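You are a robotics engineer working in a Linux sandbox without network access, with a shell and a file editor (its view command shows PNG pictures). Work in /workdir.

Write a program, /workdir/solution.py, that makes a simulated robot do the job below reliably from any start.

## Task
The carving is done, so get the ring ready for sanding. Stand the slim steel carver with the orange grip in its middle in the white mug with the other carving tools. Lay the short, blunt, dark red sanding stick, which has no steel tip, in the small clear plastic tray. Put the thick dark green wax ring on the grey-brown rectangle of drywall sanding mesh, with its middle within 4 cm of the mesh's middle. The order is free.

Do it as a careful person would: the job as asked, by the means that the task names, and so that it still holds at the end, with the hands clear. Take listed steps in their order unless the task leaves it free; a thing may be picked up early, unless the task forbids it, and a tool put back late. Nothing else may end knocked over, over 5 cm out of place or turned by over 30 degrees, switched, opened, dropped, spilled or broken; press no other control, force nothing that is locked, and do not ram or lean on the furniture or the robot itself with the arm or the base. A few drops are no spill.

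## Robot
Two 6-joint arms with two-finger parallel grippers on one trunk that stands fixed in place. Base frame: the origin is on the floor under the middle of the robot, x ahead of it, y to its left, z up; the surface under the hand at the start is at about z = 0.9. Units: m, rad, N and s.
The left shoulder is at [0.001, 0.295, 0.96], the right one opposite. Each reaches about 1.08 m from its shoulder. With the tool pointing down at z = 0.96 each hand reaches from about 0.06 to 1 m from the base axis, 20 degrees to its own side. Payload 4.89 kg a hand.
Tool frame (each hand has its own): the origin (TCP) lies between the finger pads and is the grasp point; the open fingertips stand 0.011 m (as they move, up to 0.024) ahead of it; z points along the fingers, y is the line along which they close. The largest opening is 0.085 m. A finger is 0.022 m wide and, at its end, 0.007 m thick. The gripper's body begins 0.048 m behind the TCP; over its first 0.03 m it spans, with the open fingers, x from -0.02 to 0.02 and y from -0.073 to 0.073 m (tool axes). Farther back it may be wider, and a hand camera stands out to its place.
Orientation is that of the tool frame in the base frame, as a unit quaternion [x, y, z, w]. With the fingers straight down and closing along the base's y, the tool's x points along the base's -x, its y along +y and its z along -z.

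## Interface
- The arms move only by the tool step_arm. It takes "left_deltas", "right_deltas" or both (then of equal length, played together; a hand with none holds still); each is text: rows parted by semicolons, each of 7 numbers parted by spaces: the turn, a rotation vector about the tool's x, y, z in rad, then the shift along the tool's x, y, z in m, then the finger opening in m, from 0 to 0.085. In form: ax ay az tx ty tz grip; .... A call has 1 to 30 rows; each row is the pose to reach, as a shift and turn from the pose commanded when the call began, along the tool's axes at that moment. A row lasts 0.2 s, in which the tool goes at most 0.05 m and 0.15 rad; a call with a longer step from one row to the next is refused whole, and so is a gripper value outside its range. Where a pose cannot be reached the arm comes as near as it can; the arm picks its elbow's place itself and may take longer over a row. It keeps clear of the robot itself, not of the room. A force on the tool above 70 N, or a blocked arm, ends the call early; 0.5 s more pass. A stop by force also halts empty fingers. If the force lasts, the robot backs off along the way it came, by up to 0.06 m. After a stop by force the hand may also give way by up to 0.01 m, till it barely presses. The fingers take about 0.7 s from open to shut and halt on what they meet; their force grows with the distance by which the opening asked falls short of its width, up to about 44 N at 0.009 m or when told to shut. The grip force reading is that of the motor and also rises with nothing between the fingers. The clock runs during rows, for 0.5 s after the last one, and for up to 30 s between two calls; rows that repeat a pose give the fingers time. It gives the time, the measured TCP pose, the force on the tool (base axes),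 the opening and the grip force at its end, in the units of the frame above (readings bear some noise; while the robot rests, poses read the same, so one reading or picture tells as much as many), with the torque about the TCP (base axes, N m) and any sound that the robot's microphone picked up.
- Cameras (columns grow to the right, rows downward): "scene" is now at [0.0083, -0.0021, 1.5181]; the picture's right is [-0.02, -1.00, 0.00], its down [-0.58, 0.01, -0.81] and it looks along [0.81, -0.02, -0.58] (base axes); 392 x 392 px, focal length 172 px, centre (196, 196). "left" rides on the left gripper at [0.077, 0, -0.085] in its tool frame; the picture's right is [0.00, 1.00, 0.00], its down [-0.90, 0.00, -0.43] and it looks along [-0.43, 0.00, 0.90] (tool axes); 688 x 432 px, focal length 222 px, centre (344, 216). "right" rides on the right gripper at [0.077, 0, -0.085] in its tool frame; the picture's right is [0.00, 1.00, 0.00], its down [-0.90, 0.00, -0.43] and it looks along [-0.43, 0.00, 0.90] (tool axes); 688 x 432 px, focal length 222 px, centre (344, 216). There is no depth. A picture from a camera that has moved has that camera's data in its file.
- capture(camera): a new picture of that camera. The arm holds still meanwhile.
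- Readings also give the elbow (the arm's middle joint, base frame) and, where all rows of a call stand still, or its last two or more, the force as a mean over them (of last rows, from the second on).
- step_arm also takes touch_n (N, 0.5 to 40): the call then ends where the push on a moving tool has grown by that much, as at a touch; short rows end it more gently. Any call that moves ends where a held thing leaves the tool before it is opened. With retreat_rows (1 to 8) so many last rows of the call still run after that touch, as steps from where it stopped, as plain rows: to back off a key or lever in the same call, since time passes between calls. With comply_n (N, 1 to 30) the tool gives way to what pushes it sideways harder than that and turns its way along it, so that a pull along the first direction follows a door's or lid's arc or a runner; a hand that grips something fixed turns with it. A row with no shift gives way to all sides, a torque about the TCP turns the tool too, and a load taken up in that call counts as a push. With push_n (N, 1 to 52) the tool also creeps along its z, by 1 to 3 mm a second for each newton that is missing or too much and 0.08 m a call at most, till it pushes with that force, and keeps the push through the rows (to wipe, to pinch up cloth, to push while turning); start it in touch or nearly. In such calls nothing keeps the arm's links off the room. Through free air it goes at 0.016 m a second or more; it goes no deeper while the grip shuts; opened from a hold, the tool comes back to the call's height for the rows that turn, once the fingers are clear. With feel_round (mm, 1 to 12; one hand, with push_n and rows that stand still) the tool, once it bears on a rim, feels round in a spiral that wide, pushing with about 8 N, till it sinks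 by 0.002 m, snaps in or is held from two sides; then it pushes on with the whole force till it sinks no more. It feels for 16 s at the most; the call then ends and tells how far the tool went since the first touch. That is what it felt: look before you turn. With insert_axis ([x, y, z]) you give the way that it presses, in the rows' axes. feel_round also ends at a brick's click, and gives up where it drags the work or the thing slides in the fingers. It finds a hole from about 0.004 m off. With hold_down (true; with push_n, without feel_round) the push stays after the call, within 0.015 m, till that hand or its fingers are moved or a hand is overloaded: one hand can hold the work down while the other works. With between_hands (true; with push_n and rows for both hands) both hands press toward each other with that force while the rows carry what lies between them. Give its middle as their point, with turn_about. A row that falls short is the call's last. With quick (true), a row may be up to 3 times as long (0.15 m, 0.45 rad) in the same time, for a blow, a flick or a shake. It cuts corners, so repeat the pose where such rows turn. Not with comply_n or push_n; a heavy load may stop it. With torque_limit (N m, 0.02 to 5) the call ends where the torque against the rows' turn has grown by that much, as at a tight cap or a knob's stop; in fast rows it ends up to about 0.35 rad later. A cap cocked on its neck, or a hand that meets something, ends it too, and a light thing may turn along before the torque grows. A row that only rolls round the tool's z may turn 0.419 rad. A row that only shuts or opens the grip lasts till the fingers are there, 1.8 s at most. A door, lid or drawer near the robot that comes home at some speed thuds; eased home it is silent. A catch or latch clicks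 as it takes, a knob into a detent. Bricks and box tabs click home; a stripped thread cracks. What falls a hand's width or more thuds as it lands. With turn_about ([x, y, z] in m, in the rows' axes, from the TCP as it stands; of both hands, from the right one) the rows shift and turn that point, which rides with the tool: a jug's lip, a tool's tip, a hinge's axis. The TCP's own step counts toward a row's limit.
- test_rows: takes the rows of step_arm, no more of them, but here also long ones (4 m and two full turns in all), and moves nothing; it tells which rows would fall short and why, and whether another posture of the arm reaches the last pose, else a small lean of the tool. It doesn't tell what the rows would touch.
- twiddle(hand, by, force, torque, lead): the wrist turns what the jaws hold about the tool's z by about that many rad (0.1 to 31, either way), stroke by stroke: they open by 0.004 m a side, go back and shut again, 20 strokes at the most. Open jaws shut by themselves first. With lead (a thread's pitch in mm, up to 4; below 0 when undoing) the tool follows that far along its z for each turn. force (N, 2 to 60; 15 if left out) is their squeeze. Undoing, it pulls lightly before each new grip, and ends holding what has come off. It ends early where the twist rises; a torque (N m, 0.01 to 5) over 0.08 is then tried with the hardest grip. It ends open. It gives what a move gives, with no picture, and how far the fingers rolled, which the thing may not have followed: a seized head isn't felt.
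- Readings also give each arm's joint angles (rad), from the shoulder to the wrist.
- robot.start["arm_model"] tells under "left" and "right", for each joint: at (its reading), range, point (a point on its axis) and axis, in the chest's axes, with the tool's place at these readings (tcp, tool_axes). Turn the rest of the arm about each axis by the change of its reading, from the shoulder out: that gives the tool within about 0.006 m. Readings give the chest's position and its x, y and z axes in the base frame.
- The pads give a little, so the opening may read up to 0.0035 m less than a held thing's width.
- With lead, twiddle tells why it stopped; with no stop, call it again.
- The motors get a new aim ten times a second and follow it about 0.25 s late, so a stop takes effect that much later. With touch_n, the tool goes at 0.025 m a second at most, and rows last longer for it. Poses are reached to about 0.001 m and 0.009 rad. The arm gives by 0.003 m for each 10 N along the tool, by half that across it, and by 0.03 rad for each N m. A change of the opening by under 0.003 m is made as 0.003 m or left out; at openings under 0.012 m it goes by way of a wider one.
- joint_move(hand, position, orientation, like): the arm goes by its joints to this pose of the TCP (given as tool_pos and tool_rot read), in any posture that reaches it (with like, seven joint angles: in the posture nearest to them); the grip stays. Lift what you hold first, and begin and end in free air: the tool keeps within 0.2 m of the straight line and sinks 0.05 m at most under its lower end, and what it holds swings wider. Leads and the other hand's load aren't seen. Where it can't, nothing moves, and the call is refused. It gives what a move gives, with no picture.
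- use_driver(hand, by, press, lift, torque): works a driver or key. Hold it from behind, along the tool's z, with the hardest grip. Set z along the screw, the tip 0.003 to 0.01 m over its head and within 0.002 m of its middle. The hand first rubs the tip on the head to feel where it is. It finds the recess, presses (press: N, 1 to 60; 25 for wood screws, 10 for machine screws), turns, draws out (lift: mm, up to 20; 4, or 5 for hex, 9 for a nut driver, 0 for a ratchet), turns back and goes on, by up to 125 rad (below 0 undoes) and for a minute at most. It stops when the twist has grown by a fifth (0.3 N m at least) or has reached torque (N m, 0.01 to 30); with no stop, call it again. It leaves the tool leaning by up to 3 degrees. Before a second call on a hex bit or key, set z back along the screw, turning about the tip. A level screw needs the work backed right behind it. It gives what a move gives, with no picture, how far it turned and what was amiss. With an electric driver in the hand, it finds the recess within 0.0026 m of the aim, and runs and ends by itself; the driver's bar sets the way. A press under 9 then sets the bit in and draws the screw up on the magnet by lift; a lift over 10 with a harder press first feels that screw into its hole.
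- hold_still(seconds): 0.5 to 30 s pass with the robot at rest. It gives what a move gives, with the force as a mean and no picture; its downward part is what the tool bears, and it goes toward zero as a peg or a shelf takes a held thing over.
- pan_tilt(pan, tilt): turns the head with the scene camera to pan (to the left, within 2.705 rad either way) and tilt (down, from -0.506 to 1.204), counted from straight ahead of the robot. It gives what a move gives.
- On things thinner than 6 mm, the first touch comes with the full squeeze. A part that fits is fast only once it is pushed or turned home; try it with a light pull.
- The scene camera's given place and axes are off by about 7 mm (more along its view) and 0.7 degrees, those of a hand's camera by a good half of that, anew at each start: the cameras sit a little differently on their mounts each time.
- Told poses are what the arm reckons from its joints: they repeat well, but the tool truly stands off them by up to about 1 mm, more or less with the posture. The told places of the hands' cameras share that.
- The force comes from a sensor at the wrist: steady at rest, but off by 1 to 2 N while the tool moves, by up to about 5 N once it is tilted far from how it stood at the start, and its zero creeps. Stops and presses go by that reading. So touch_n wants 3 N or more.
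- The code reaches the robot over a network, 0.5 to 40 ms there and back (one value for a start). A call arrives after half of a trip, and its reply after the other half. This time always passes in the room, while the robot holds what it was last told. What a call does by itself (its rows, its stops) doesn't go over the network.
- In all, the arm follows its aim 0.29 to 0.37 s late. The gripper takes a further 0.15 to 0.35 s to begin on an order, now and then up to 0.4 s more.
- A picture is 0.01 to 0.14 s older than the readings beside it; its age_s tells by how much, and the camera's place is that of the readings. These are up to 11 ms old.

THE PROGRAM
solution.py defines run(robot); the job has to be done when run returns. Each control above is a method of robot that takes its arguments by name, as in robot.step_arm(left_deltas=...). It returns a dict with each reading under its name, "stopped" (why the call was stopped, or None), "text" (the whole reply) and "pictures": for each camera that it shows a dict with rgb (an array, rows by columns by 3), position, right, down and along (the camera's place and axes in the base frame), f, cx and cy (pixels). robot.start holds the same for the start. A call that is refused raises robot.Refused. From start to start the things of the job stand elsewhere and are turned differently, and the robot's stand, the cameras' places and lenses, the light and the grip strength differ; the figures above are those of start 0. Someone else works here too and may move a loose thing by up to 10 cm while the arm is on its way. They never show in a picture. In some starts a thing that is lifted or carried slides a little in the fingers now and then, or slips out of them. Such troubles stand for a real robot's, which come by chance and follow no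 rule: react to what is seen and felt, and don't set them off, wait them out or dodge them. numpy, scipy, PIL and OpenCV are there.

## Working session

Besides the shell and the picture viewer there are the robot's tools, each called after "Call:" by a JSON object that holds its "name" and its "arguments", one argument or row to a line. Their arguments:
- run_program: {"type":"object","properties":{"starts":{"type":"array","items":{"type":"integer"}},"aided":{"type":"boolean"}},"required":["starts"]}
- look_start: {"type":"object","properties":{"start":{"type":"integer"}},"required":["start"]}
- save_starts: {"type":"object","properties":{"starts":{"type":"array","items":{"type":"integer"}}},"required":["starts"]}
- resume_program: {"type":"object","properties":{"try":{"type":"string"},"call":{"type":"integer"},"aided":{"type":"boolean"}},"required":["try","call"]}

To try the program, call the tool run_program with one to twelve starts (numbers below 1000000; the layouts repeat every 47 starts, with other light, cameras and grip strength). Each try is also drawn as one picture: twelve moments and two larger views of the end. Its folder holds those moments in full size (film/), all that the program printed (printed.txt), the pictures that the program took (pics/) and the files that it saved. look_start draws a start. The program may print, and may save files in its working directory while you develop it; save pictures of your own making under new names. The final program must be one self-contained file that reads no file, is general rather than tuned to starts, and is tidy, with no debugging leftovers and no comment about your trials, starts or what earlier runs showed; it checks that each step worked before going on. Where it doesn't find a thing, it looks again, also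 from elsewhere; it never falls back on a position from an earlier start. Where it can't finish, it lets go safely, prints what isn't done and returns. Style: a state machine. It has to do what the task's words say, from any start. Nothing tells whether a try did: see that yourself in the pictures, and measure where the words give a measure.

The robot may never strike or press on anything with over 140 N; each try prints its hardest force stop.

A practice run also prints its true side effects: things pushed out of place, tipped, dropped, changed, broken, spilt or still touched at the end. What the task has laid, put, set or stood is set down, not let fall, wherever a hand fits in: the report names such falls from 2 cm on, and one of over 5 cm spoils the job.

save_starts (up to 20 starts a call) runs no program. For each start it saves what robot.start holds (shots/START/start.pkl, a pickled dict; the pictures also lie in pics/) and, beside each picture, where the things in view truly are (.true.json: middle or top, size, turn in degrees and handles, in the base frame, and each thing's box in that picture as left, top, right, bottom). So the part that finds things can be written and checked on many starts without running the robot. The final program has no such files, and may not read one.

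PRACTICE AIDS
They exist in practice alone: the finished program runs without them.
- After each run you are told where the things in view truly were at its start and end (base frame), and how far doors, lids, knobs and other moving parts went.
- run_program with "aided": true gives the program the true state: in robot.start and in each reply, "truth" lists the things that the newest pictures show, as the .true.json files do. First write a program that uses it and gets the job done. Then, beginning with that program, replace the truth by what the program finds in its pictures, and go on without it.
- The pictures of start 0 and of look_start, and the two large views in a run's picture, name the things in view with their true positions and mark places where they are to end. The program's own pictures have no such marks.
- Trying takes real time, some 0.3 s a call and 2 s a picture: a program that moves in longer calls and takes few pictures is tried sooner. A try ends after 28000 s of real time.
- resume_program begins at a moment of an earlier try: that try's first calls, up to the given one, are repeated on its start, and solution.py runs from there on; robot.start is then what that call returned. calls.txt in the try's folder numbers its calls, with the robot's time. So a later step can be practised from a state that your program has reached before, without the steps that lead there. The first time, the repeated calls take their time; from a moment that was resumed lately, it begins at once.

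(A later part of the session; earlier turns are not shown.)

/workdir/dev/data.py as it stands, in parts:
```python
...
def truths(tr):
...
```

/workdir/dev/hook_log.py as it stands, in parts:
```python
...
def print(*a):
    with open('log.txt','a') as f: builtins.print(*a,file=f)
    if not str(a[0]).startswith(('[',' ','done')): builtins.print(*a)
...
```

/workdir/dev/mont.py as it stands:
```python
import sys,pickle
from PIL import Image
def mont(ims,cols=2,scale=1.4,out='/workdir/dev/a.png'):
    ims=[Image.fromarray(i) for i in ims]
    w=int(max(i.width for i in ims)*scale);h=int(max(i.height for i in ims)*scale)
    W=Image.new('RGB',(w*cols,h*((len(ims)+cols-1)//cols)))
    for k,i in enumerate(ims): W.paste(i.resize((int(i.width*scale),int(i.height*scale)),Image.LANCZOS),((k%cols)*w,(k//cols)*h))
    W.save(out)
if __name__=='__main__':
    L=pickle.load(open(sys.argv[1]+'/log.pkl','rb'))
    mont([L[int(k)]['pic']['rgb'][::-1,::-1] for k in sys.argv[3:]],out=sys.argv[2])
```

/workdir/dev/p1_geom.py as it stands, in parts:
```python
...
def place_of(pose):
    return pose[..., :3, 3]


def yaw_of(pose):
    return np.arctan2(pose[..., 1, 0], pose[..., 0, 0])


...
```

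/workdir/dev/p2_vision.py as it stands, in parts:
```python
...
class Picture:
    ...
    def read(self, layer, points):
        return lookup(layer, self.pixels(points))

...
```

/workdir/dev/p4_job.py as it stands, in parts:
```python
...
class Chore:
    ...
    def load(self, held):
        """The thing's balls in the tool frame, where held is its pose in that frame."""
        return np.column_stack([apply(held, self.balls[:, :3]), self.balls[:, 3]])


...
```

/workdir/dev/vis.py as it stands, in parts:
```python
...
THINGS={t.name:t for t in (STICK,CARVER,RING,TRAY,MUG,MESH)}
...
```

```bash
cd /workdir; head -c 29000 dev/p4_job.py
```

```text
# -------------------------------------------------------------------------------------- chores

RISE = np.array([0, 0, 0.026])      # the last stretch down to a thing, and the first one up


def rest_on(poses, points, level):
    """Shift poses up or down until the lowest of these points of theirs is at a level."""
    return shift(z=level - apply(poses, points)[..., 2].min(-1)) @ poses


def pinch(pitch, gap):
    """Tool pose, pitched about its closing line, with the origin just inside the fingertips."""
    return turn("y", pitch) @ FINGERS_DOWN @ shift(z=0.005 - fingertip_z(gap))


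class Chore:
    """One thing to be brought to one target by one hand."""

    text = thing = target = hand = None
    widths = (0, 0)         # openings that the fingers may read with the thing between them
    opening = 0.0           # opening with which they come down to it
    balls = None            # the thing's shape, for keeping it clear of others
    feels_bench = True      # whether the fingers find their height by touching the bench

    def __init__(self):
        self.tries = 0
        self.blocked = []   # where the thing, as it is held now, did not go down

    def plan_pick(self, scene):
        """The tool pose in which to close the fingers."""
        raise NotImplementedError

    def plan_place(self, scene, held, joints):
        """The tool pose in which to let go, and the shift from there to where it sets out."""
        raise NotImplementedError

    def is_done(self, scene, views):
        """Whether the thing is in its place, by as many pictures of the target as that takes."""
        raise NotImplementedError

    def _best(self, poses, costs, room, gap, **options):
        index, cost = rate(self.hand, poses, costs, room, gap, **options)
        return (None if index is None else poses[index]), cost

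    def _effort(self, poses, joints):
        return 0 if joints is None else 0.1 * np.abs(joints_for(self.hand, poses) - joints).sum(-1)

    def load(self, held):
        """The thing's balls in the tool frame, where held is its pose in that frame."""
        return np.column_stack([apply(held, self.balls[:, :3]), self.balls[:, 3]])


class LayStick(Chore):
    text = "lay the sanding stick in the clear tray"
    thing, target, hand = STICK, TRAY, "right"
    widths, opening = (0.008, 0.0175), 0.032
    balls = chain((-0.03, 0, 0.008), (0.03, 0, 0.008), 0.007, 7)

    def plan_pick(self, scene):
        """Of the holds with which the tray can be reached too, take the plainest."""
        room = scene.room(without=STICK)
        pitches, offsets = grid(np.radians([0, 15, -15, 25, -25, 35, 45, 55]),
                                [0, 0.013, -0.013, 0.026, -0.026])
        hold_costs = pitches ** 2 + 500 * offsets ** 2
        flip, skew, roll = grid([0, np.pi], np.radians([0, 7, -7]),
                                np.radians(np.arange(-18, 19, 2)))
        best, best_cost = None, np.inf
        for k in np.argsort(hold_costs):
            if hold_costs[k] >= best_cost:
                break
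            hold = rest_on(shift(offsets[k]) @ pinch(pitches[k], 0.012), fingertips(0.012), 0.002)
            poses = scene.at[STICK] @ turn("z", flip + skew) @ self._rolled(roll, 0) @ hold
            underside = place_of(scene.at[STICK] @ turn("z", flip) @ shift(offsets[k]))[:, 2]
            poses = rest_on(poses, fingertips(self.opening), underside + 0.002)
            pose, cost = self._best(poses, hold_costs[k] + 25 * roll ** 2 + 25 * skew ** 2, room,
                                    self.opening, ways=[RISE], wanted=0.012, closing_to=0.019)
            if cost < best_cost:
                cost += self._placing(scene, room, np.linalg.inv(hold), None)[1]
            if cost < best_cost:
                best, best_cost = pose, cost
        return best

    def plan_place(self, scene, held, joints):
        return self._placing(scene, scene.room(without=STICK), held, joints)[0], RISE

    @staticmethod
    def _rolled(roll, dip):
        return shift(z=0.008) @ turn("y", dip) @ turn("x", roll) @ shift(z=-0.008)

    def _placing(self, scene, room, held, joints):
        flip, lie, roll, dip = grid([0, np.pi], range(7), np.radians(np.arange(-36, 37, 3)),
                                    np.radians([0, 8, -8, 16, -16]))
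        skew = np.radians([0, 0, 0, 12, -12, 23, -23])[lie]
        side = np.array([0, 0.008, -0.008, 0, 0, 0, 0])[lie]
        along = (0, 0.006, -0.006)[len(self.blocked) % 3]
        sticks = (scene.at[TRAY] @ shift(y=side) @ turn("z", flip + skew) @ shift(along)
                  @ self._rolled(roll, dip))
        poses = rest_on(sticks, STICK.outline, BENCH_Z + Tray.FLOOR) @ np.linalg.inv(held)
        costs = (3 * roll ** 2 + 12 * dip ** 2 + 2 * skew ** 2 + 20 * np.abs(side)
                 + self._effort(poses, joints))
        return self._best(poses, costs, room, 0.018, ways=[RISE, -0.035 * poses[:, :3, 2]])

    def is_done(self, scene, views):
        """Both its ends have to be inside the tray and down on its floor."""
        seen = list(islice(((picture, scene.at[STICK]) for picture in views
                            if scene.note(picture, STICK, scene.at[TRAY])), 2))
        if len(seen) < 2:
            return False
        scene.at[STICK] = STICK.triangulate(*zip(*seen))
        ends = apply(np.linalg.inv(scene.at[TRAY]) @ scene.at[STICK], STICK.outline[::2])
        return (np.abs(ends) < [0.046, 0.031, 0.013]).all()


class StandCarver(Chore):
    text = "stand the orange carver in the mug"
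    thing, target, hand = CARVER, MUG, "right"
    widths, opening = (0.0015, 0.011), 0.024
    balls = chain((-0.072, 0, 0.0035), (0.072, 0, 0.0035), 0.0035, 19)
    FOOT = shift(-0.0755, 0, 0.0035)    # the end that goes into the mug, in the carver's frame
    STROKE = 0.108

    def plan_pick(self, scene):
        """Hold the grip near one end, the fingers slanting toward the other."""
        flip, skew, roll, pitch = grid([0, np.pi], np.radians([0, 6, -6]), np.radians([0, 4, -4]),
                                       np.radians([30, 40, 50]))
        corner = shift(0.011, 0, -fingertip_z(self.opening))
        grips = scene.at[CARVER] @ turn("z", flip) @ shift(0.021)
        poses = grips @ turn("z", skew) @ turn("x", roll) @ turn("y", pitch) @ FINGERS_DOWN @ corner
        poses = rest_on(poses, fingertips(self.opening), place_of(grips)[:, 2])
        costs = 60 * skew ** 2 + 200 * roll ** 2 + 5 * (pitch - np.radians(40)) ** 2
        return self._best(poses, costs, scene.room(without=CARVER), self.opening, ways=[RISE],
                          wanted=0.012, closing_to=0.012)[0]

    def plan_place(self, scene, held, joints):
        """Go down the freest channel between the other tools, leaning toward the rim."""
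        bearing, low, high, twist = grid(np.radians(np.arange(0, 360, 8)), [0.012, 0.017, 0.022],
                                         [0.021, 0.026], np.radians([-15, 0, 15]))
        foot = place_of(turn("z", bearing + twist) @ shift(low, 0, Mug.FLOOR))
        top = place_of(turn("z", bearing) @ shift(high, 0, Mug.HEIGHT))
        free = cKDTree(scene.mug_points()).query(np.linspace(foot, top, 30))[0].min(0)
        foot, top = apply(scene.at[MUG], foot), apply(scene.at[MUG], top)
        for blocked in self.blocked:
            free -= 0.006 * (np.linalg.norm(foot[:, :2] - blocked[:2], axis=1) < 0.012)
        line, spin, short = grid(np.argsort(-free)[:120], np.radians(np.arange(0, 360, 15)),
                                 [0, 0.006, 0.012])
        up = unit(top - foot)[line]
        across = unit(np.cross(up, [1, 0, 0]))
        frames = shift(*foot[line].T)
        frames[:, :3, :3] = np.stack([up, across, np.cross(up, across)], -1)
        poses = frames @ turn("x", spin) @ shift(short) @ np.linalg.inv(held @ self.FOOT)
        costs = 400 * (free.max() - free[line]) + 120 * short + self._effort(poses, joints)
        index, _ = rate(self.hand, poses, costs, scene.room(without=CARVER), 0.016,
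                        ways=[0.03 * up, self.STROKE * up, -0.035 * poses[:, :3, 2]])
        return (None, None) if index is None else (poses[index], self.STROKE * up[index])

    def is_done(self, scene, views):
        return any(CARVER.area_in_mug(picture, scene.at[MUG]) > 12e-6 for picture in views)


class PutRing(Chore):
    text = "put the green wax ring on the sanding mesh"
    thing, target, hand = RING, MESH, "left"
    widths, opening = (0.019, 0.031), 0.04
    balls = np.column_stack([circle(0.008, 0.006, 6), np.full(6, 0.006)])
    feels_bench = False

    def plan_pick(self, scene):
        """Close along whatever lies next to the ring, both fingertips low on its wall.

        Where the reach demands a lean, it is about the closing line, on the fingers' corners.
        """
        spin, pitch, roll, side = grid(np.radians(np.arange(0, 360, 4)),
                                       np.radians([0, 6, -6, 12, -12, 20, 28, 36, 44]),
                                       np.radians([0, 2, -2, 4, -4]), [0, 0.002, -0.002])
        ring = scene.at[RING]
        corner = shift(0.011 * np.clip(pitch / 0.4, -1, 1), 0, -fingertip_z(0.026))
        poses = (ring @ turn("z", spin) @ shift(side) @ turn("x", roll) @ turn("y", pitch)
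                 @ FINGERS_DOWN @ corner)
        poses = rest_on(poses, fingertips(0.026), place_of(ring)[2] + 0.001)
        costs = 200 * roll ** 2 + np.abs(pitch) + 150 * np.abs(side)
        return self._best(poses, costs, scene.room(without=RING), self.opening,
                          ways=[0.6 * RISE], wanted=0.008)[0]

    def plan_place(self, scene, held, joints):
        """The ring is let go a hair over the mesh, which would slide away under a push."""
        away = outward(self.hand, place_of(scene.at[MESH]))
        spin, lean, near = grid(np.radians(np.arange(0, 360, 15)), np.radians([0, 5, 10, 15, 20]),
                                [0, 0.012])
        rings = (shift(*place_of(scene.at[MESH])) @ turn("z", np.arctan2(away[1], away[0]))
                 @ shift(-near) @ turn("y", -lean) @ turn("z", spin))
        lowest = np.vstack([apply(held, RING.outline), fingertips(0.026)])
        poses = rest_on(rings @ np.linalg.inv(held), lowest, BENCH_Z + 0.006)
        costs = 10 * lean ** 2 + 30 * near + self._effort(poses, joints)
        return self._best(poses, costs, scene.room(without=RING), self.opening, ways=[RISE],
                          wanted=0.02)[0], RISE

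    def is_done(self, scene, views):
        return (any(scene.note(picture, RING, scene.at[MESH]) for picture in views)
                and apart(scene.at[RING], scene.at[MESH]) < 0.032)


# --------------------------------------------------------------------------------------- scene

class Scene:
    """What is known of the bench."""

    SURE, LIKELY = 0.65, 0.25       # weights of a sighting that is believed, or worth a closer look

    def __init__(self):
        self.at = {}                                    # thing -> pose
        self.leads = {thing: [] for thing in THINGS}    # sightings not yet followed up
        self.clutter = Clutter()
        self.beside_ring = np.zeros((0, 3))
        self.mug_tools = np.zeros((0, 3))               # in the mug's frame

    def note(self, picture, thing, near, within=0.15):
        """Update a thing's pose from a picture; tells whether it was surely seen."""
        for level in thing.levels:
            sightings = thing.find(picture, [*place_of(near)[:2], BENCH_Z + level], within)
            if sightings and sightings[0].weight > self.SURE:
                self.at[thing] = sightings[0].pose
                return True
        return False

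    def gather(self, pictures, things):
        """Collect leads to things from wide views."""
        for thing in things:
            self.leads[thing] = sorted(
                (sighting for picture in pictures
                 for sighting in thing.find(picture, [*place_of(picture.tool)[:2], BENCH_Z], 0.42)
                 if sighting.weight > self.LIKELY), key=lambda sighting: -sighting.weight)

    def over_mesh(self, points):
        """Whether any of the points is over the mesh, which slides away under a push."""
        return MESH in self.at and bool((np.abs(apply(np.linalg.inv(self.at[MESH]), points)[:, :2])
                                         < MESH.outline.max(0)[:2]).all(1).any())

    def mug_points(self):
        wall = [circle(radius, z, 60) for radius in (Mug.BORE, Mug.RADIUS)
                for z in np.linspace(0, Mug.HEIGHT, 17)]
        return np.vstack([*wall, self.mug_tools])

    def room(self, without=None):
        clouds = [self.clutter.points, self.beside_ring]
        for thing, pose in self.at.items():
            if thing is MUG:
                handle = [circle(radius, z, 48) for radius in (0.06, 0.078)
                          for z in (0.03, 0.055, 0.08)]
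                crown = [] if without is CARVER else [circle(0.057, 0.141, 48)]
                clouds.append(apply(pose, np.vstack([self.mug_points(), *handle, *crown])))
            elif thing is not without and thing is not MESH:
                clouds.append(apply(pose, thing.edge_points()))
        return Room(*clouds)


# ----------------------------------------------------------------------------------------- job

def over(x, y, z, lean=0.0):
    return shift(x, y, z) @ turn("y", -lean) @ FINGERS_DOWN


PARKED = {"left": over(0.42, 0.4, 1.12), "right": over(0.42, -0.4, 1.12)}
SURVEY = {"left": [over(0.7, -0.1, 1.1, 0.1), over(0.9, 0.36, 1.09, 0.3)],
          "right": [over(0.42, -0.36, 1.16), over(0.68, -0.26, 1.15, 0.12),
                    over(0.8, -0.33, 1.11, 0.2), over(0.86, -0.14, 1.1, 0.33)]}
SEARCH = {"left": [over(0.86, 0.48, 1.08, 0.3), over(0.88, 0.15, 1.08, 0.33),
                   over(0.8, -0.05, 1.1, 0.33), over(0.6, -0.1, 1.1, 0.05)],
          "right": [over(0.78, 0.02, 1.1, 0.25), over(0.9, -0.32, 1.1, 0.35),
                    over(0.62, -0.48, 1.1, 0.05), over(0.55, -0.12, 1.1),
                    over(0.36, -0.52, 1.1, -0.2)]}
VIEWS = {MUG: (0.18, 0.0), TRAY: (0.2, 0.1), MESH: (0.25, 0.3), STICK: (0.2, 0.1),
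         CARVER: (0.22, 0.1), RING: (0.18, 0.3)}        # distance and slant of a close look
ASIDES = (0.0, 0.3, -0.3)                               # side slants of repeated looks
MOST_TRIES, MOST_REVIEWS = 10, 3


class Job:
    """The state machine: each state is a method that returns the next one, or None at the end."""

    def __init__(self, robot):
        self.arms = {hand: Arm(robot, hand) for hand in ("left", "right")}
        self.scene = Scene()
        self.chores = [LayStick(), StandCarver(), PutRing()]
        self.done, self.surveyed, self.handled = set(), set(), set()
        self.reviews = 0
        self.chore, self.arm = None, self.arms["left"]
        self.grasp = self.release = self.way_in = None
        self.gripped = self.held = None     # the thing's pose in the tool frame: at first, and now

    def run(self):
        state = self.choose
        while state is not None:
            try:
                state = state()
            except Exception as trouble:
                print(f"{state.__name__}: {trouble}")
                state = {self.recover: self.choose, self.finish: None}.get(state, self.recover)
        for chore in self.chores:
            print(("done: " if chore in self.done else "NOT done: ") + chore.text)

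    # States

    def choose(self):
        """Take up the next chore that is still open."""
        for chore in self.chores:
            if chore not in self.done and chore.tries < MOST_TRIES:
                chore.tries += 1
                self.chore = chore
                self.use(chore.hand)
                return self.prepare if chore.hand in self.surveyed else self.survey
        return self.review if self.reviews < MOST_REVIEWS else self.finish

    def survey(self):
        """Look over the bench with this hand, until its camera is calibrated too."""
        arm, scene = self.arm, self.scene
        pictures = list(self.wide_views(SURVEY[arm.hand]))
        more = self.wide_views(SEARCH[arm.hand][::-1])
        while arm.camera.contrast < 0.25:
            pictures.append(next(more, None))
            if pictures[-1] is None:
                raise Trouble(f"the {arm.hand} camera does not see its fingers")
        self.surveyed.add(arm.hand)
        things = {thing for chore in self.chores if chore.hand == arm.hand
                  for thing in (chore.thing, chore.target)} | {MESH}
        scene.gather(pictures, things)
        for thing in things:
            if scene.leads[thing] and scene.leads[thing][0].weight > scene.SURE:
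                scene.at[thing] = scene.leads[thing][0].pose
        for picture in pictures:
            scene.clutter.carve(picture, scene.at)
        if MUG in things:
            self.locate(MUG)
        return self.prepare

    def prepare(self):
        """Have a close look at the target, then at the thing, from another side at each try."""
        aside = ASIDES[(self.chore.tries - 1) % len(ASIDES)]
        self.locate(self.chore.target, aside)
        self.locate(self.chore.thing, aside)
        return self.approach

    def approach(self):
        """Hover over the thing until it is seen where the grasp was planned for."""
        arm, thing, scene = self.arm, self.chore.thing, self.scene
        stays = False
        for _ in range(5):
            planned_for = scene.at[thing]
            grasp = self.chore.plan_pick(scene)
            if grasp is None:
                raise Trouble(f"there is no safe way to take the {thing.name}")
            arm.opening = 0.05
            arm.travel(above(arm.hand, grasp, 0.055), scene.room())
            sighting = thing.confirm(arm.snap(), planned_for)
            if sighting.score > 0.5:
                scene.at[thing] = sighting.pose
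            elif not stays:
                stays = self.still_there(thing)
                continue
            change = thing.change(planned_for, scene.at[thing])
            self.grasp = change @ grasp
            if (apart(self.grasp, grasp) < 0.005 and abs(yaw_of(change)) < 0.08
                    and np.isfinite(joints_for(arm.hand, self.grasp)).all()):
                return self.take
        raise Trouble(f"the {thing.name} does not stay where it is seen")

    def take(self):
        """Come down, close the fingers and lift."""
        arm, chore = self.arm, self.chore
        arm.opening = chore.opening
        arm.glide(above(arm.hand, self.grasp, RISE[2]))
        if self.scene.over_mesh(apply(self.grasp, fingertips(chore.opening))):
            arm.feel(rest_on(self.grasp, fingertips(chore.widths[0]), BENCH_Z + 0.002))
        elif chore.feels_bench and place_of(self.scene.at[chore.thing])[2] < BENCH_Z + 0.005:
            arm.feel(shift(z=-0.007) @ self.grasp, step=0.003)
            if place_of(arm.pose)[2] > place_of(self.grasp)[2] + 0.005:
                raise Trouble("the fingers came down on something")
            arm.glide(shift(z=0.0012) @ arm.pose)
        elif arm.feel(self.grasp):
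            arm.glide(shift(z=0.002) @ arm.pose)
        arm.set_opening(0)
        self.grasp = arm.pose
        lying = np.linalg.inv(arm.pose) @ self.scene.at[chore.thing]
        self.gripped = self.held = chore.thing.between_fingers(lying)
        arm.load, chore.blocked = chore.load(self.held), []
        self.check_hold()
        arm.glide(above(arm.hand, arm.pose, 0.015), step=0.005)
        arm.glide(above(arm.hand, arm.pose, 0.02))
        self.get_over_bench()
        self.check_hold()
        return self.carry

    def carry(self):
        """Bring the thing over its target, until target and hold are seen as they were planned."""
        arm, chore, scene = self.arm, self.chore, self.scene
        stays = False
        for _ in range(6):
            target, held = scene.at[chore.target], self.held
            release, self.way_in = chore.plan_place(scene, held, arm.joints)
            if release is None:
                raise Trouble(f"there is no safe way to the {chore.target.name}")
            arm.travel(above(arm.hand, shift(*self.way_in) @ release, 0.012), self.room())
            picture = arm.snap()
            self.check_hold()
            self.held = chore.thing.in_hand(picture, self.gripped)
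            arm.load = chore.load(self.held)
            sighting = chore.target.confirm(picture, target)
            if not stays and (sighting.score < 0.5 or apart(sighting.pose, target) > 0.005):
                stays = self.still_there(chore.target)
                continue
            self.release = release @ held @ np.linalg.inv(self.held)
            slid = np.linalg.inv(release) @ self.release
            if (np.linalg.norm(place_of(slid)) < 0.003 and np.trace(slid) > 3.995
                    and np.isfinite(joints_for(arm.hand, self.release)).all()):
                return self.set_down
        raise Trouble(f"the {chore.target.name} does not stay where it is seen")

    def set_down(self):
        """Lower the thing until it touches, and let go if that is as deep as it should be."""
        arm, chore = self.arm, self.chore
        entry = shift(*self.way_in) @ self.release
        arm.glide(entry)
        beyond = 0.004 if chore.feels_bench else 0.0
        arm.feel(shift(*(-beyond * unit(self.way_in))) @ self.release, step=0.003)
        self.check_hold()
        if (place_of(arm.pose) - place_of(self.release))[2] < 0.009:
            self.let_go()
            return self.check
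        chore.blocked.append(apply(self.release, arm.load[:1, :3])[0])
        arm.glide(entry, step=0.008)
        chore.tries += 1
        if chore.tries > MOST_TRIES or len(chore.blocked) > 3:
            raise Trouble(f"the {chore.thing.name} does not go in")
        self.locate(chore.target)
        return self.carry

    def check(self):
        """See that the thing lies or stands where it should."""
        if self.seen_done(self.chore):
            self.done.add(self.chore)
        else:
            print(f"check: the {self.chore.thing.name} is not in its place")
        return self.choose

    def recover(self):
        """Put back whatever is held and get the hand clear."""
        arm = self.arm
        if self.held is None:
            if place_of(arm.pose)[2] < BENCH_Z + 0.06:
                arm.glide(above(arm.hand, arm.pose, 0.03))
        else:
            try:
                if self.holding():
                    self.put_back()
            finally:
                self.let_go()
        target = self.scene.at.get(self.chore.target)
        near_target = target is not None and apart(arm.pose, target) < 0.12
        self.chore.tries += near_target
        return self.check if near_target and self.chore.tries <= MOST_TRIES else self.choose

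    def review(self):
        """See that the chores done before the last one still hold."""
        self.reviews += 1
        earlier = [chore for chore in self.chores if chore in self.done and chore is not self.chore]
        for self.chore in earlier:
            self.use(self.chore.hand)
            if not self.seen_done(self.chore):
                print(f"review: the {self.chore.thing.name} is no longer in its place")
                self.done.remove(self.chore)
                return self.choose
        return self.finish

    def finish(self):
        """Draw the hand back."""
        self.park()

    # Hands

    def room(self):
        return self.scene.room(without=None if self.held is None else self.chore.thing)

    def park(self):
        self.arm.travel(PARKED[self.arm.hand], self.room())

    def use(self, hand):
        """Work with this hand from now on, the other one out of its way."""
        if self.arm.hand != hand:
            self.park()
        self.arm = self.arms[hand]

    def holding(self):
        return self.chore.widths[0] < self.arm.gap < self.chore.widths[1]

    def check_hold(self):
        if not self.holding():
            raise Trouble(f"the {self.chore.thing.name} is not in the fingers")

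    def get_over_bench(self):
        """Bring what was taken beyond the bench's edge over the bench top by the shortest way."""
        arm = self.arm
        here, spots = place_of(arm.pose), self.scene.clutter.bare_spots()
        lengths = np.linalg.norm((spots - here)[:, :2], axis=1)
        if (lengths < 0.08).any():
            return
        spot, lean = grid(np.argsort(lengths)[:200], [0, 0.15, 0.3])
        poses = (shift(*spots[spot, :2].T, here[2] + 0.01) @ turn("y", -lean) @ shift(*-here)
                 @ arm.pose)
        index, _ = rate(arm.hand, poses, 30 * lengths[spot] + lean, self.room(), arm.gap, arm.load,
                        wanted=0.025)
        if index is not None:
            with suppress(NoWay):
                arm.travel(poses[index], self.room())

    def put_back(self):
        """Bring the thing down where it was taken or, with no way there, straight below."""
        arm = self.arm
        try:
            arm.travel(above(arm.hand, self.grasp, 0.04), self.room())
            arm.feel(self.grasp, step=0.003)
        except Trouble:
            arm.feel(shift(z=BENCH_Z - place_of(arm.pose)[2]) @ arm.pose, step=0.004)

    def let_go(self):
        arm = self.arm
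        lying = arm.pose @ self.held
        self.scene.at[self.chore.thing] = (shift(*place_of(lying)[:2], BENCH_Z)
                                           @ turn("z", yaw_of(lying)))
        self.handled.add(self.chore.thing)
        self.held = arm.load = None
        arm.set_opening(arm.gap + 0.011)
        arm.glide(arm.pose @ shift(z=-0.04), step=0.008)

    # Eyes

    def wide_views(self, poses):
        """Pictures from those of the poses that the hand can get to."""
        for pose in poses:
            if self.held is None:
                self.arm.opening = WIDE_OPEN
            with suppress(NoWay):
                self.arm.travel(pose, self.room())
                yield self.arm.snap()

    def close_view(self, thing, pose, aside):
        distance, slant = VIEWS[thing]
        if self.held is None:
            self.arm.opening = WIDE_OPEN
        spot = place_of(pose) + [0, 0, thing.outline[:, 2].max()]
        return self.arm.look(spot, distance, self.room(), slant, aside)

    def places_to_try(self, thing):
        """Where a thing was last seen, then the leads that are left, then those of a new search."""
        scene = self.scene
        if thing in scene.at:
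            yield scene.at[thing]
        yield from (lead.pose for lead in scene.leads[thing][:4])
        for picture in self.wide_views(SURVEY[self.arm.hand][::-1] + SEARCH[self.arm.hand]):
            scene.gather([picture], [thing])
            yield from (lead.pose for lead in scene.leads[thing][:2])

    def locate(self, thing, aside=0.0):
        """Find a thing in a close view, searching for it if need be. Gives that picture."""
        tried = []
        for pose in self.places_to_try(thing):
            repeats = sum(apart(pose, other) < 0.04 for other in tried)
            tried.append(pose)
            if repeats < 2:
                with suppress(NoWay):
                    picture = self.inspect(thing, pose, aside + 0.25 * repeats)
                    if picture is not None:
                        return picture
        raise Trouble(f"the {thing.name} is nowhere to be seen")

    def inspect(self, thing, pose, aside):
        """Look for a thing near a pose and note it and what is round it. Gives the picture.

        What may not lie level on the bench top is looked at from two sides.
        """
        scene = self.scene
        twice = thing is RING or thing in self.handled
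        picture = self.close_view(thing, pose, aside + 0.3 * twice)
        leads = thing.find(picture, place_of(pose), 0.16)
        if leads and leads[0].weight > scene.LIKELY and apart(leads[0].pose, pose) > 0.03:
            pose = leads[0].pose
            picture = self.close_view(thing, pose, aside + 0.3 * twice)
        if not scene.note(picture, thing, pose, within=0.06):
            return None
        if twice:
            first, other = scene.at[thing], self.close_view(thing, scene.at[thing], aside - 0.35)
            if not scene.note(other, thing, first, within=0.03):
                return None
            scene.at[thing] = thing.triangulate([picture, other], [first, scene.at[thing]])
        if thing is RING:
            scene.beside_ring = RING.neighbours([picture, other], scene.at[RING])
        if thing is MUG:
            scene.mug_tools = MUG.tools(picture, scene.at[MUG])
        scene.clutter.carve(picture, scene.at)
        return picture

    def still_there(self, thing):
        """Find a thing anew; tells whether it is where it was thought to be."""
        before = self.scene.at[thing]
        self.locate(thing)
        return apart(self.scene.at[thing], before) < 0.005

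    def seen_done(self, chore):
        return chore.is_done(self.scene
```

```bash
cd /workdir; tail -c 900 dev/p4_job.py; echo ------; cat dev/hook_log.py; echo ------; cat dev/hook_drop.py; echo ------; cat dev/hook_move.py; echo -----; cat dev/ed.py; cat dev/audit.py; ls runs | tail -30
```

```text
(thing, scene.at[thing], aside - 0.35)
            if not scene.note(other, thing, first, within=0.03):
                return None
            scene.at[thing] = thing.triangulate([picture, other], [first, scene.at[thing]])
        if thing is RING:
            scene.beside_ring = RING.neighbours([picture, other], scene.at[RING])
        if thing is MUG:
            scene.mug_tools = MUG.tools(picture, scene.at[MUG])
        scene.clutter.carve(picture, scene.at)
        return picture

    def still_there(self, thing):
        """Find a thing anew; tells whether it is where it was thought to be."""
        before = self.scene.at[thing]
        self.locate(thing)
        return apart(self.scene.at[thing], before) < 0.005

    def seen_done(self, chore):
        return chore.is_done(self.scene, (self.locate(chore.target, aside) for aside in ASIDES))


def run(robot):
    Job(robot).run()
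------


import pickle, time
LOG=[]; TRUTH={}
import builtins
def print(*a):
    with open('log.txt','a') as f: builtins.print(*a,file=f)
    if not str(a[0]).startswith(('[',' ','done')): builtins.print(*a)
class Spy:
    def __init__(s,r): s.r=r
    def __getattr__(s,n): return getattr(s.r,n)
    def capture(s,camera): s.last=s.r.capture(camera=camera); return s.last
_snap=Arm.snap
def snap(self):
    p=_snap(self); r=self.robot.last
    LOG.append(dict(name=STATE[0],cam=self.hand,pic=r['pictures'][self.hand],truth=r.get('truth'),pose=self.pose,gap=self.gap,held=JOB[0].held,load=self.load,contrast=self.camera.contrast,at={k.name:v for k,v in JOB[0].scene.at.items()}))
    return p
Arm.snap=snap
STATE=['']; JOB=[None]
def wrap(name):
    f=getattr(Job,name)
    def g(self):
        JOB[0]=self; STATE[0]=name+':'+(self.chore.thing.name if self.chore else '')
        t=time.process_time()
        try: return f(self)
        finally:
            if name not in('choose',): print(f"[{self.arm.reply['t']:.0f}s cpu{time.process_time()-t:.1f} pic{len(LOG)}] {STATE[0]} p={np.round(place_of(self.arm.pose),3)} z={np.round(self.arm.pose[:3,2],2)} gap={self.arm.gap:.4f}")
    g.__name__=name
    setattr(Job,name,g)
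for n in 'survey choose prepare approach take carry set_down check recover review finish'.split(): wrap(n)
_feel=Arm.feel
def feel(self,goal,*a,**k):
    r=_feel(self,goal,*a,**k)
    print('   feel',r,'short',np.round(place_of(self.pose)-place_of(goal),4),'tip',round(apply(self.pose,fingertips(self.gap))[:,2].min(),4),'roll',round(np.degrees(np.arcsin(self.pose[2,1]))),'q',np.round(self.joints[[2,5]],2), '' if not r or 'as much as' in self.reply['stopped'] else self.reply['stopped'])
    return r
Arm.feel=feel
_follow=Arm.follow
def follow(self,*a,**k):
    r=_follow(self,*a,**k)
    for l in self.reply['text'].split('\n'):
        if 'sound' in l or 'hear' in l: print('   ',l)
    return r
Arm.follow=follow
_run=run
def run(robot):
    TRUTH['start']=robot.start.get('truth')
    try: _run(Spy(robot))
    finally: pickle.dump(LOG,open('log.pkl','wb'))
------

# practice only: let each thing fall once on its way, to exercise the recovery
import random
DROPPED=set(); _arun=Arm._run
def arun(self,poses):
    job=JOB[0]
    if STATE[0].startswith('carry') and STATE[0] not in DROPPED and len(poses)>1:
        DROPPED.add(STATE[0])
        rnd=random.Random(int(1e7*abs(poses[-1,0,3])))
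        n=max(1,int(round(len(poses)*rnd.uniform(*DROP_AT[job.chore.thing.name]))))
        if n<=len(poses):
            _arun(self,poses[:n]); print(f'drop {n}/{len(poses)} at',np.round(place_of(self.pose),3))
            self.set_opening(self.gap+.008); self.set_opening(0)
            raise Trouble('dropped')
    return _arun(self,poses)
Arm._run=arun
DROP_AT={'sanding stick':(.3,1),'carver':(0,.7),'ring':(.45,1)}
------

# practice only: spoil the believed places, as if things had been moved
import random
MOVED=set()
def spoil(name,which):
    f=getattr(Job,name)
    def g(self):
        nxt=f(self); t=getattr(self.chore,which)
        if t not in MOVED and t is not MUG:
            MOVED.add(t); rnd=random.Random(int(1e7*abs(self.scene.at[t][0,3])))
            for _ in range(200):
                d=rnd.uniform(.015,.04 if t is RING else .1); a=rnd.uniform(0,6.3)
                T=shift(d*np.cos(a),d*np.sin(a))@self.scene.at[t]@turn('z',rnd.uniform(-.4,.4))
                if t is RING or self.scene.room(without=t).tree.query(apply(T,t.edge_points()))[0].min()>.012 and T[0,3]<1.05: break
            self.scene.at[t]=T; print('spoil',t.name,round(d,3))
        return nxt
    g.__name__=name; setattr(Job,name,g)
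spoil('prepare','thing'); spoil('take','target')
-----
def sub(f,a,b,n=1):
    f='/workdir/dev/'+f; s=open(f).read(); assert a in s,(f,a[:60]); open(f,'w').write(s.replace(a,b) if n==0 else s.replace(a,b,n))
def between(f,a,b,new):
    f='/workdir/dev/'+f; s=open(f).read(); i=s.index(a); j=s.index(b,i); open(f,'w').write(s[:i]+new+s[j:])
from vis import *
from itertools import groupby
for r,L in runs('runs/'+sys.argv[1]):
    K={};first={};ev=[];E={};raw={}
    for k,e in enumerate(L):
        now=truths(e['truth']); st,th=e['name'].split(':')
        for t in e['truth'] or []:
            if t['name']!='sanding stick' or t['centre'][2]>.85: raw[t['name']]=t
        for n,T in now.items():
            if n in K and apart(T,K[n])>.0025 and 'bur' not in n and n not in('x:wax carver','x:sanding stick','x:parts tray','x:tool mug','x:wax chip','x:bur block','x:ring casting','x:brass ring') and not(n==th and (e['held'] is not None or st=='check')): ev.append(f"{n}@{k} moved {1000*apart(T,K[n]):.0f}")
            K[n]=T
        if e['held'] is not None and th in now and th!='ring':
            h=np.linalg.inv(e['pose']@e['held'])@now[th]; d=apply(h,THINGS[th].outline.mean(0)[None])[0]-THINGS[th].outline.mean(0)
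            if np.linalg.norm(d)>.003: ev.append(f'held {th}@{k} off {np.round(d*1000)}')
        if st in('approach','carry'):
            n=th if st=='approach' else {'sanding stick':'tray','carver':'mug','ring':'mesh'}[th]
            if n in now: E[n[:4]]=round(1000*float(np.linalg.norm(place_of(e['at'][n])-place_of(now[n]))),1)
    seq=' '.join(f"{n[:2]}{len(list(g))}" for n,g in groupby(e['name'] for e in L))
    txt=open(f'/workdir/runs/{r}/log.txt').read().split('\n')
    ev+=[l.strip() for l in txt if l and not l.startswith(('[','   feel','done'))]
    res=''
    if K:
        s=apply(np.linalg.inv(K['tray'])@K['sanding stick'],STICK.outline)
        res=f"stick {np.round(1000*np.abs(s[:,:2]).max(0))} top{raw['sanding stick']['foot_top_z'][1]} carver {raw['spoon carver']['foot_top_z']} r{1000*apart(K['carver'],K['mug']):.0f} ring {1000*apart(K['ring'],K['mesh']):.0f} err{list(E.values())}"
    print(r,res,'' if seq=='su5 pr2 ap1 ca1 ch2 pr2 ap1 ca1 ch1 su2 pr3 ap1 ca1 ch1 re3' else '\n    '+seq,*['\n    '+x for x in (ev if len(ev)<14 else ev[:4]+ev[-9:])])
008_start43
008_start5
009_start10
009_start2
009_start4
009_start6
009_start7
009_start8
010_start101
010_start102
010_start103
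010_start104
010_start105
010_start106
010_start107
010_start108
011_start107
011_start111
011_start112
011_start114
012_start115
012_start116
012_start119
012_start120
012_start121
013_start107
013_start122
013_start125
013_start126
013_start127
```

```bash
cd /workdir/dev; cat moves.py; echo ----; cat vis.py; echo ----; cat data.py; echo; cat t18.py | head -40; nproc
```

```text
import pickle,sys,numpy as np,glob
for d in sys.argv[1:]:
    L=pickle.load(open(d+'/log.pkl','rb')); last={}
    for i,l in enumerate(L):
        for t in l['truth'] or []:
            n=t['name']; p=np.array(t.get('centre',t.get('top')))
            if n=='wax ring blank' and p[1]<-0.33: continue
            if n in('spoon carver','mug','sanding stick','clear box','drywall sanding screen','wax ring blank','needle tool'):
                if n in last and np.linalg.norm(p-last[n][0])>0.004 and not (l['name'].split(':')[0] in('take','carry','check') and l['name'].split(':')[1] in n):
                    print(d,n,'moved',np.round(p-last[n][0],3),'between',last[n][1],L[last[n][1]]['name'],i,l['name'])
                last[n]=(p,i)
----
from data import *
exec(open('/workdir/dev/p2_vision.py').read())
import time
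THINGS={t.name:t for t in (STICK,CARVER,RING,TRAY,MUG,MESH)}
def cams(L):
    C={}
    for e in L:
        c=C.setdefault(e['cam'],Camera(e['pic']))
        if e['gap']>.084 and c.contrast<.6: c.calibrate(e['pic']['rgb'])
    return C
def pic(C,e):
    load=e.get('load',None if e['held'] is None else np.c_[apply(e['held'],THINGS[e['name'].split(':')[1]].outline),np.zeros(len(THINGS[e['name'].split(':')[1]].outline))])
    p=Picture(C[e['cam']],e['pic'],e['gap'],load); p.rgb=e['pic']['rgb']; return p
def err(t,a,b):
    d=np.linalg.inv(b)@a
    return np.array([*(d[:2,3]*1000),0 if t.shapes[0].round else (np.degrees(yaw_of(d))+90)%180-90])
def draw(p,t,pose,im=None,col=(255,0,255),k=1):
    im=p.rgb.copy() if im is None else im
    h=cv2.convexHull(np.round(((p.pixels(apply(pose,t.outline))+.5)*k-.5)*16).astype('i4')); cv2.polylines(im,[h],True,col,1,cv2.LINE_AA,4); return im
----
import pickle,glob,sys,os,numpy as np
sys.path.insert(0,'/workdir/dev')
exec(open('/workdir/dev/p1_geom.py').read())
from mont import mont
np.set_printoptions(precision=2,suppress=True,linewidth=200)
def campose(p):
    T=shift(*p['position']); T[:3,:3]=np.stack([p['right'],p['down'],p['along']],1); return T
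def truths(tr):
    K={}
    for t in tr or []:
        n=t['name']
        if n=='wax ring blank':
            if t['yaw']==-135 and t['centre'][1]<-0.3: continue
            K['ring']=shift(*t['centre'][:2],t['foot_top_z'][0])
        elif n=='sanding stick' and t['centre'][2]>.85: K['sanding stick']=shift(*t['centre'][:2],t['centre'][2]-.008)@turn('z',np.radians(t['yaw']+90))
        elif n=='spoon carver': K['carver']=shift(*t['centre'][:2],t['centre'][2]-.0035)@turn('z',np.radians(t['yaw']))
        elif n=='clear box' and 'top' in t: K['tray']=shift(*t['top'][:2],.9)@turn('z',np.radians(t['yaw']))
        elif n=='mug': K['mug']=shift(*t['top'][:2],.9)
        elif n=='drywall sanding screen': K['mesh']=shift(*t['centre'][:2],.9)@turn('z',np.radians(47))
        elif n=='needle tool': K['needle']=shift(*t['centre'])@turn('z',np.radians(t['yaw']))
        elif 'centre' in t and 'yaw' in t: K['x:'+n]=shift(*t['centre'])@turn('z',np.radians(t['yaw']))
    return K
def runs(pat='runs/00[678]_start*'):
    for r in sorted(glob.glob('/workdir/'+pat)):
        if os.path.exists(r+'/log.pkl'): yield r.split('/')[-1],pickle.load(open(r+'/log.pkl','rb'))
def ba(r,h):
    x=pickle.load(open(f'/workdir/runs/{r}/ba.pkl','rb')).get(h,np.zeros(6))
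    E=shift(*x[:3]);E[:3,:3]=Rotation.from_rotvec(x[3:]).as_matrix(); return E
def proj(C,P):
    q=apply(np.linalg.inv(C),P); return 222*q[...,:2]/np.maximum(q[...,2:],1e-3)+[343.5,215.5]
def crop(im,uv,r,size=200):
    return cv2.resize(cv2.getRectSubPix(im,(2*r,2*r),tuple(map(float,uv))),(size,size),interpolation=cv2.INTER_CUBIC)

from vis import *
ims=[]
for pat,off in(('runs/010_start101',1),('runs/010_start104',1)):
    r,L=next(runs(pat)); C=cams(L)
    k=[k for k,e in enumerate(L) if e['name']=='survey:ring'][off]; p=pic(C,L[k]); at=L[k+5]['at']
    c=place_of(at['ring']); u=np.arange(-.3,.3,.001)
    X,Y=np.meshgrid(c[0]-u,c[1]-.1-u,indexing='ij'); uv=p.pixels(np.stack([X,Y,0*X+.9],-1)).astype('f4')
    im=cv2.remap(p.rgb,uv[...,0],uv[...,1],cv2.INTER_LINEAR); im=(255*(im/255.)**.7).astype('u1')
    f=lambda P:(int((c[1]-.1-P[1]+.3)*1000),int((c[0]-P[0]+.3)*1000))
    cv2.line(im,f(c),f(place_of(at['mesh'])),(255,0,255),1); ims.append(im)
mont(ims,2,1)
2
```

```bash
cd /workdir/dev; export OMP_NUM_THREADS=1; ls ../shots | wc -l; ls ../shots/0 ../shots/0/pics; cat > t21.py <<'E'
from vis import *
import json
T=THINGS
exec(open('p3_motion.py').read()); THINGS=tuple(T.values()); exec(open('p4_job.py').read())
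def layout(s):
    K={}
    for f in glob.glob(f'/workdir/shots/{s}/pics/*.true.json'):
        j=json.load(open(f)); K.update(truths(j if isinstance(j,list) else j.get('things',j)))
    return K
if __name__=='__main__':
  for s in range(47):
    K=layout(s)
    print(s,*[f"{n[:6]} {place_of(K[n])[:2]} {np.degrees(yaw_of(K[n])):4.0f}" if n in K else n+' -' for n in T])
E
python3 t21.py
```

```text
50
../shots/0:
pics
start.pkl

../shots/0/pics:
000_left.json
000_left.png
000_left.true.json
000_right.json
000_right.png
000_right.true.json
000_scene.json
000_scene.png
000_scene.true.json
0 sandin [0.76 0.04]  -94 carver [ 0.58 -0.36] -131 ring [0.89 0.37]    0 tray [ 0.98 -0.19]  159 mug [ 0.72 -0.33]    0 mesh [ 0.66 -0.16]   47
1 sandin [ 0.82 -0.08]  -18 carver [ 0.39 -0.5 ]   91 ring [0.93 0.34]    0 tray [ 0.89 -0.18]  -89 mug [ 0.76 -0.36]    0 mesh [ 0.69 -0.2 ]   47
2 sandin [ 0.87 -0.02] -129 carver [ 0.56 -0.32]   88 ring [0.96 0.37]    0 tray [ 0.9  -0.24]  154 mug [ 0.79 -0.33]    0 mesh [ 0.73 -0.16]   47
3 sandin [ 0.85 -0.05]  -25 carver [ 0.3  -0.47]  -56 ring [0.89 0.37]    0 tray [ 1.  -0.2]  179 mug [ 0.72 -0.33]    0 mesh [ 0.66 -0.16]   47
4 sandin [ 0.95 -0.09] -116 carver [ 0.53 -0.38] -129 ring [1.   0.34]    0 tray [ 0.93 -0.24]   93 mug [ 0.83 -0.36]    0 mesh [ 0.76 -0.2 ]   47
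5 sandin [0.68 0.01] -145 carver [ 0.43 -0.28]   24 ring [0.96 0.44]    0 tray [ 0.94 -0.15] -118 mug [ 0.79 -0.25]    0 mesh [ 0.73 -0.09]   47
6 sandin [0.8 0. ]  168 carver [ 0.59 -0.3 ]  126 ring [0.96 0.37]    0 tray [ 0.87 -0.21]   77 mug [ 0.79 -0.33]    0 mesh [ 0.73 -0.16]   47
7 sandin [ 0.75 -0.  ]  -17 carver [ 0.58 -0.39]  143 ring [0.96 0.37]    0 tray [ 1.01 -0.15]  -60 mug [ 0.79 -0.33]    0 mesh [ 0.73 -0.16]   47
8 sandin [ 0.89 -0.03] -135 carver [ 0.53 -0.47]  156 ring [1.   0.34]    0 tray [ 1.05 -0.19]   44 mug [ 0.83 -0.36]    0 mesh [ 0.76 -0.2 ]   47
9 sandin [ 0.98 -0.1 ]  146 carver [ 0.53 -0.35]  -88 ring [0.96 0.37]    0 tray [ 0.85 -0.22]  -66 mug [ 0.79 -0.33]    0 mesh [ 0.73 -0.16]   47
10 sandin [0.82 0.01]   15 carver [ 0.4  -0.35] -121 ring [0.89 0.37]    0 tray [ 0.87 -0.22]   88 mug [ 0.72 -0.33]    0 mesh [ 0.66 -0.16]   47
11 sandin [ 0.81 -0.01]   64 carver [ 0.54 -0.27] -157 ring [0.96 0.37]    0 tray [ 0.91 -0.29]  130 mug [ 0.79 -0.33]    0 mesh [ 0.73 -0.16]   47
12 sandin [0.81 0.01]  125 carver [ 0.42 -0.36]  -12 ring [0.96 0.37]    0 tray [ 0.94 -0.39]  -42 mug [ 0.79 -0.33]    0 mesh [ 0.73 -0.16]   47
13 sandin [ 0.97 -0.17]   95 carver [ 0.56 -0.51] -140 ring [0.96 0.3 ]    0 tray [ 0.91 -0.27] -161 mug [ 0.79 -0.4 ]    0 mesh [ 0.73 -0.23]   47
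14 sandin [0.87 0.05]   75 carver [ 0.61 -0.5 ] -162 ring [1.03 0.37]    0 tray [ 1.09 -0.21] -133 mug [ 0.86 -0.33]    0 mesh [ 0.8  -0.16]   47
15 sandin [ 0.89 -0.11]  -52 carver [ 0.57 -0.47]  -22 ring [1.   0.34]    0 tray [ 0.91 -0.23]   77 mug [ 0.83 -0.36]    0 mesh [ 0.76 -0.2 ]   47
16 sandin [0.84 0.08]   53 carver [ 0.48 -0.46]   91 ring [1.   0.41]    0 tray [ 1.02 -0.12]  110 mug [ 0.83 -0.29]    0 mesh [ 0.76 -0.13]   47
17 sandin [ 0.93 -0.12]  118 carver [ 0.36 -0.45]   57 ring [0.93 0.34]    0 tray [ 1.01 -0.22] -163 mug [ 0.76 -0.36]    0 mesh [ 0.69 -0.2 ]   47
18 sandin [0.79 0.1 ]   65 carver [ 0.49 -0.22] -141 ring [0.93 0.41]    0 tray [ 0.89 -0.21]   30 mug [ 0.76 -0.29]    0 mesh [ 0.69 -0.13]   47
19 sandin [ 0.92 -0.15]    0 carver [ 0.55 -0.21] -101 ring [1.   0.41]    0 tray [ 1.01 -0.2 ]  -40 mug [ 0.83 -0.29]    0 mesh [ 0.76 -0.13]   47
20 sandin [0.78 0.  ]    9 carver [ 0.55 -0.34]   82 ring [1.   0.41]    0 tray [ 0.98 -0.18] -106 mug [ 0.83 -0.29]    0 mesh [ 0.76 -0.13]   47
21 sandin [ 0.84 -0.03]  103 carver [ 0.5 -0.3]  -21 ring [0.93 0.34]    0 tray [ 0.98 -0.22]  -99 mug [ 0.76 -0.36]    0 mesh [ 0.69 -0.2 ]   47
22 sandin [ 0.82 -0.07]   32 carver [ 0.48 -0.46]  -95 ring [0.93 0.34]    0 tray [ 0.84 -0.24] -109 mug [ 0.76 -0.36]    0 mesh [ 0.69 -0.2 ]   47
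23 sandin [ 0.87 -0.01]  -90 carver [ 0.6  -0.29]   -8 ring [1.   0.34]    0 tray [ 1.07 -0.21]  -75 mug [ 0.83 -0.36]    0 mesh [ 0.76 -0.2 ]   47
24 sandin [0.89 0.  ]   92 carver [ 0.58 -0.15] -140 ring [1.   0.41]    0 tray [ 1.09 -0.2 ]  -27 mug [ 0.83 -0.29]    0 mesh [ 0.76 -0.13]   47
25 sandin [ 0.9  -0.09]  100 carver [ 0.65 -0.4 ]  -87 ring [1.   0.34]    0 tray [ 0.98 -0.22]  124 mug [ 0.83 -0.36]    0 mesh [ 0.76 -0.2 ]   47
26 sandin [0.87 0.04] -176 carver [ 0.63 -0.36]   13 ring - tray [ 1.05 -0.16]   83 mug [ 0.86 -0.33]    0 mesh [ 0.8  -0.16]   47
27 sandin [0.82 0.09]  -49 carver [ 0.42 -0.39] -174 ring [0.96 0.44]    0 tray [ 0.98 -0.1 ]  -12 mug [ 0.79 -0.26]    0 mesh [ 0.73 -0.09]   47
28 sandin [ 0.72 -0.08] -153 carver [ 0.45 -0.35] -117 ring [1.   0.41]    0 tray [ 1.07 -0.15]  -88 mug [ 0.83 -0.29]    0 mesh [ 0.76 -0.13]   47
29 sandin [0.93 0.04] -121 carver [ 0.48 -0.34] -146 ring [1.   0.41]    0 tray [ 0.97 -0.17]  -26 mug [ 0.83 -0.29]    0 mesh [ 0.76 -0.13]   47
30 sandin [ 0.78 -0.08]  -84 carver [ 0.5  -0.31]  -77 ring [0.89 0.37]    0 tray [ 0.91 -0.22]   68 mug [ 0.72 -0.33]    0 mesh [ 0.66 -0.16]   47
31 sandin [0.84 0.01]  -77 carver [ 0.46 -0.31]  -34 ring [0.96 0.44]    0 tray [ 1.04 -0.18]  -44 mug [ 0.79 -0.25]    0 mesh [ 0.73 -0.09]   47
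32 sandin [0.81 0.06]  -14 carver [ 0.43 -0.46]   57 ring [0.96 0.44]    0 tray [ 0.99 -0.07]  122 mug [ 0.79 -0.25]    0 mesh [ 0.73 -0.09]   47
33 sandin [ 0.86 -0.11]   42 carver [ 0.35 -0.43]  133 ring [0.89 0.37]    0 tray [ 0.93 -0.2 ]   92 mug [ 0.72 -0.33]    0 mesh [ 0.66 -0.16]   47
34 sandin [ 0.83 -0.22] -134 carver [ 0.49 -0.3 ] -105 ring [0.96 0.37]    0 tray [ 1.02 -0.23]  137 mug [ 0.79 -0.33]    0 mesh [ 0.73 -0.16]   47
35 sandin [ 0.89 -0.06]  128 carver [ 0.68 -0.04]   55 ring [0.96 0.44]    0 tray [ 0.98 -0.14]   -6 mug [ 0.79 -0.25]    0 mesh [ 0.73 -0.09]   47
36 sandin [0.88 0.06] -144 carver [ 0.65 -0.04]   39 ring [0.96 0.44]    0 tray [ 0.92 -0.12]   77 mug [ 0.79 -0.25]    0 mesh [ 0.73 -0.09]   47
37 sandin [ 0.59 -0.09] -177 carver [ 0.51 -0.41] -165 ring [0.89 0.37]    0 tray [ 0.96 -0.19]   -1 mug [ 0.72 -0.33]    0 mesh [ 0.66 -0.16]   47
38 sandin [ 0.79 -0.01]    7 carver [ 0.36 -0.44] -141 ring [0.93 0.41]    0 tray [ 0.85 -0.15]  106 mug [ 0.76 -0.29]    0 mesh [ 0.69 -0.13]   47
39 sandin [ 0.96 -0.12]  148 carver [ 0.64 -0.34]  -33 ring [1.   0.34]    0 tray [ 1.07 -0.23]   92 mug [ 0.83 -0.36]    0 mesh [ 0.76 -0.2 ]   47
40 sandin [ 0.84 -0.17] -153 carver [ 0.41 -0.35] -168 ring [1.   0.41]    0 tray [ 1.01 -0.19]   72 mug [ 0.83 -0.29]    0 mesh [ 0.76 -0.13]   47
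41 sandin [0.76 0.04]  -66 carver [ 0.44 -0.53]   67 ring [0.89 0.37]    0 tray [ 0.99 -0.17]   61 mug [ 0.72 -0.33]    0 mesh [ 0.66 -0.16]   47
42 sandin [ 0.78 -0.02]  140 carver [ 0.38 -0.45] -147 ring [0.96 0.37]    0 tray [ 1.  -0.2]  -74 mug [ 0.79 -0.33]    0 mesh [ 0.73 -0.16]   47
43 sandin [ 0.78 -0.18]   38 carver [ 0.38 -0.43]   33 ring [0.93 0.41]    0 tray [ 1.02 -0.15]  105 mug [ 0.76 -0.29]    0 mesh [ 0.69 -0.13]   47
44 sandin [0.69 0.01]  159 carver [ 0.49 -0.33]   16 ring [0.93 0.41]    0 tray [ 0.91 -0.1 ]   66 mug [ 0.76 -0.29]    0 mesh [ 0.69 -0.13]   47
45 sandin [ 0.75 -0.03] -135 carver [ 0.51 -0.41]  101 ring [0.93 0.34]    0 tray [ 0.82 -0.25] -119 mug [ 0.76 -0.36]    0 mesh [ 0.69 -0.2 ]   47
46 sandin [ 0.76 -0.  ]   50 carver [ 0.39 -0.39] -108 ring [1.   0.41]    0 tray [ 0.95 -0.18]  165 mug [ 0.83 -0.29]    0 mesh [ 0.76 -0.13]   47
```

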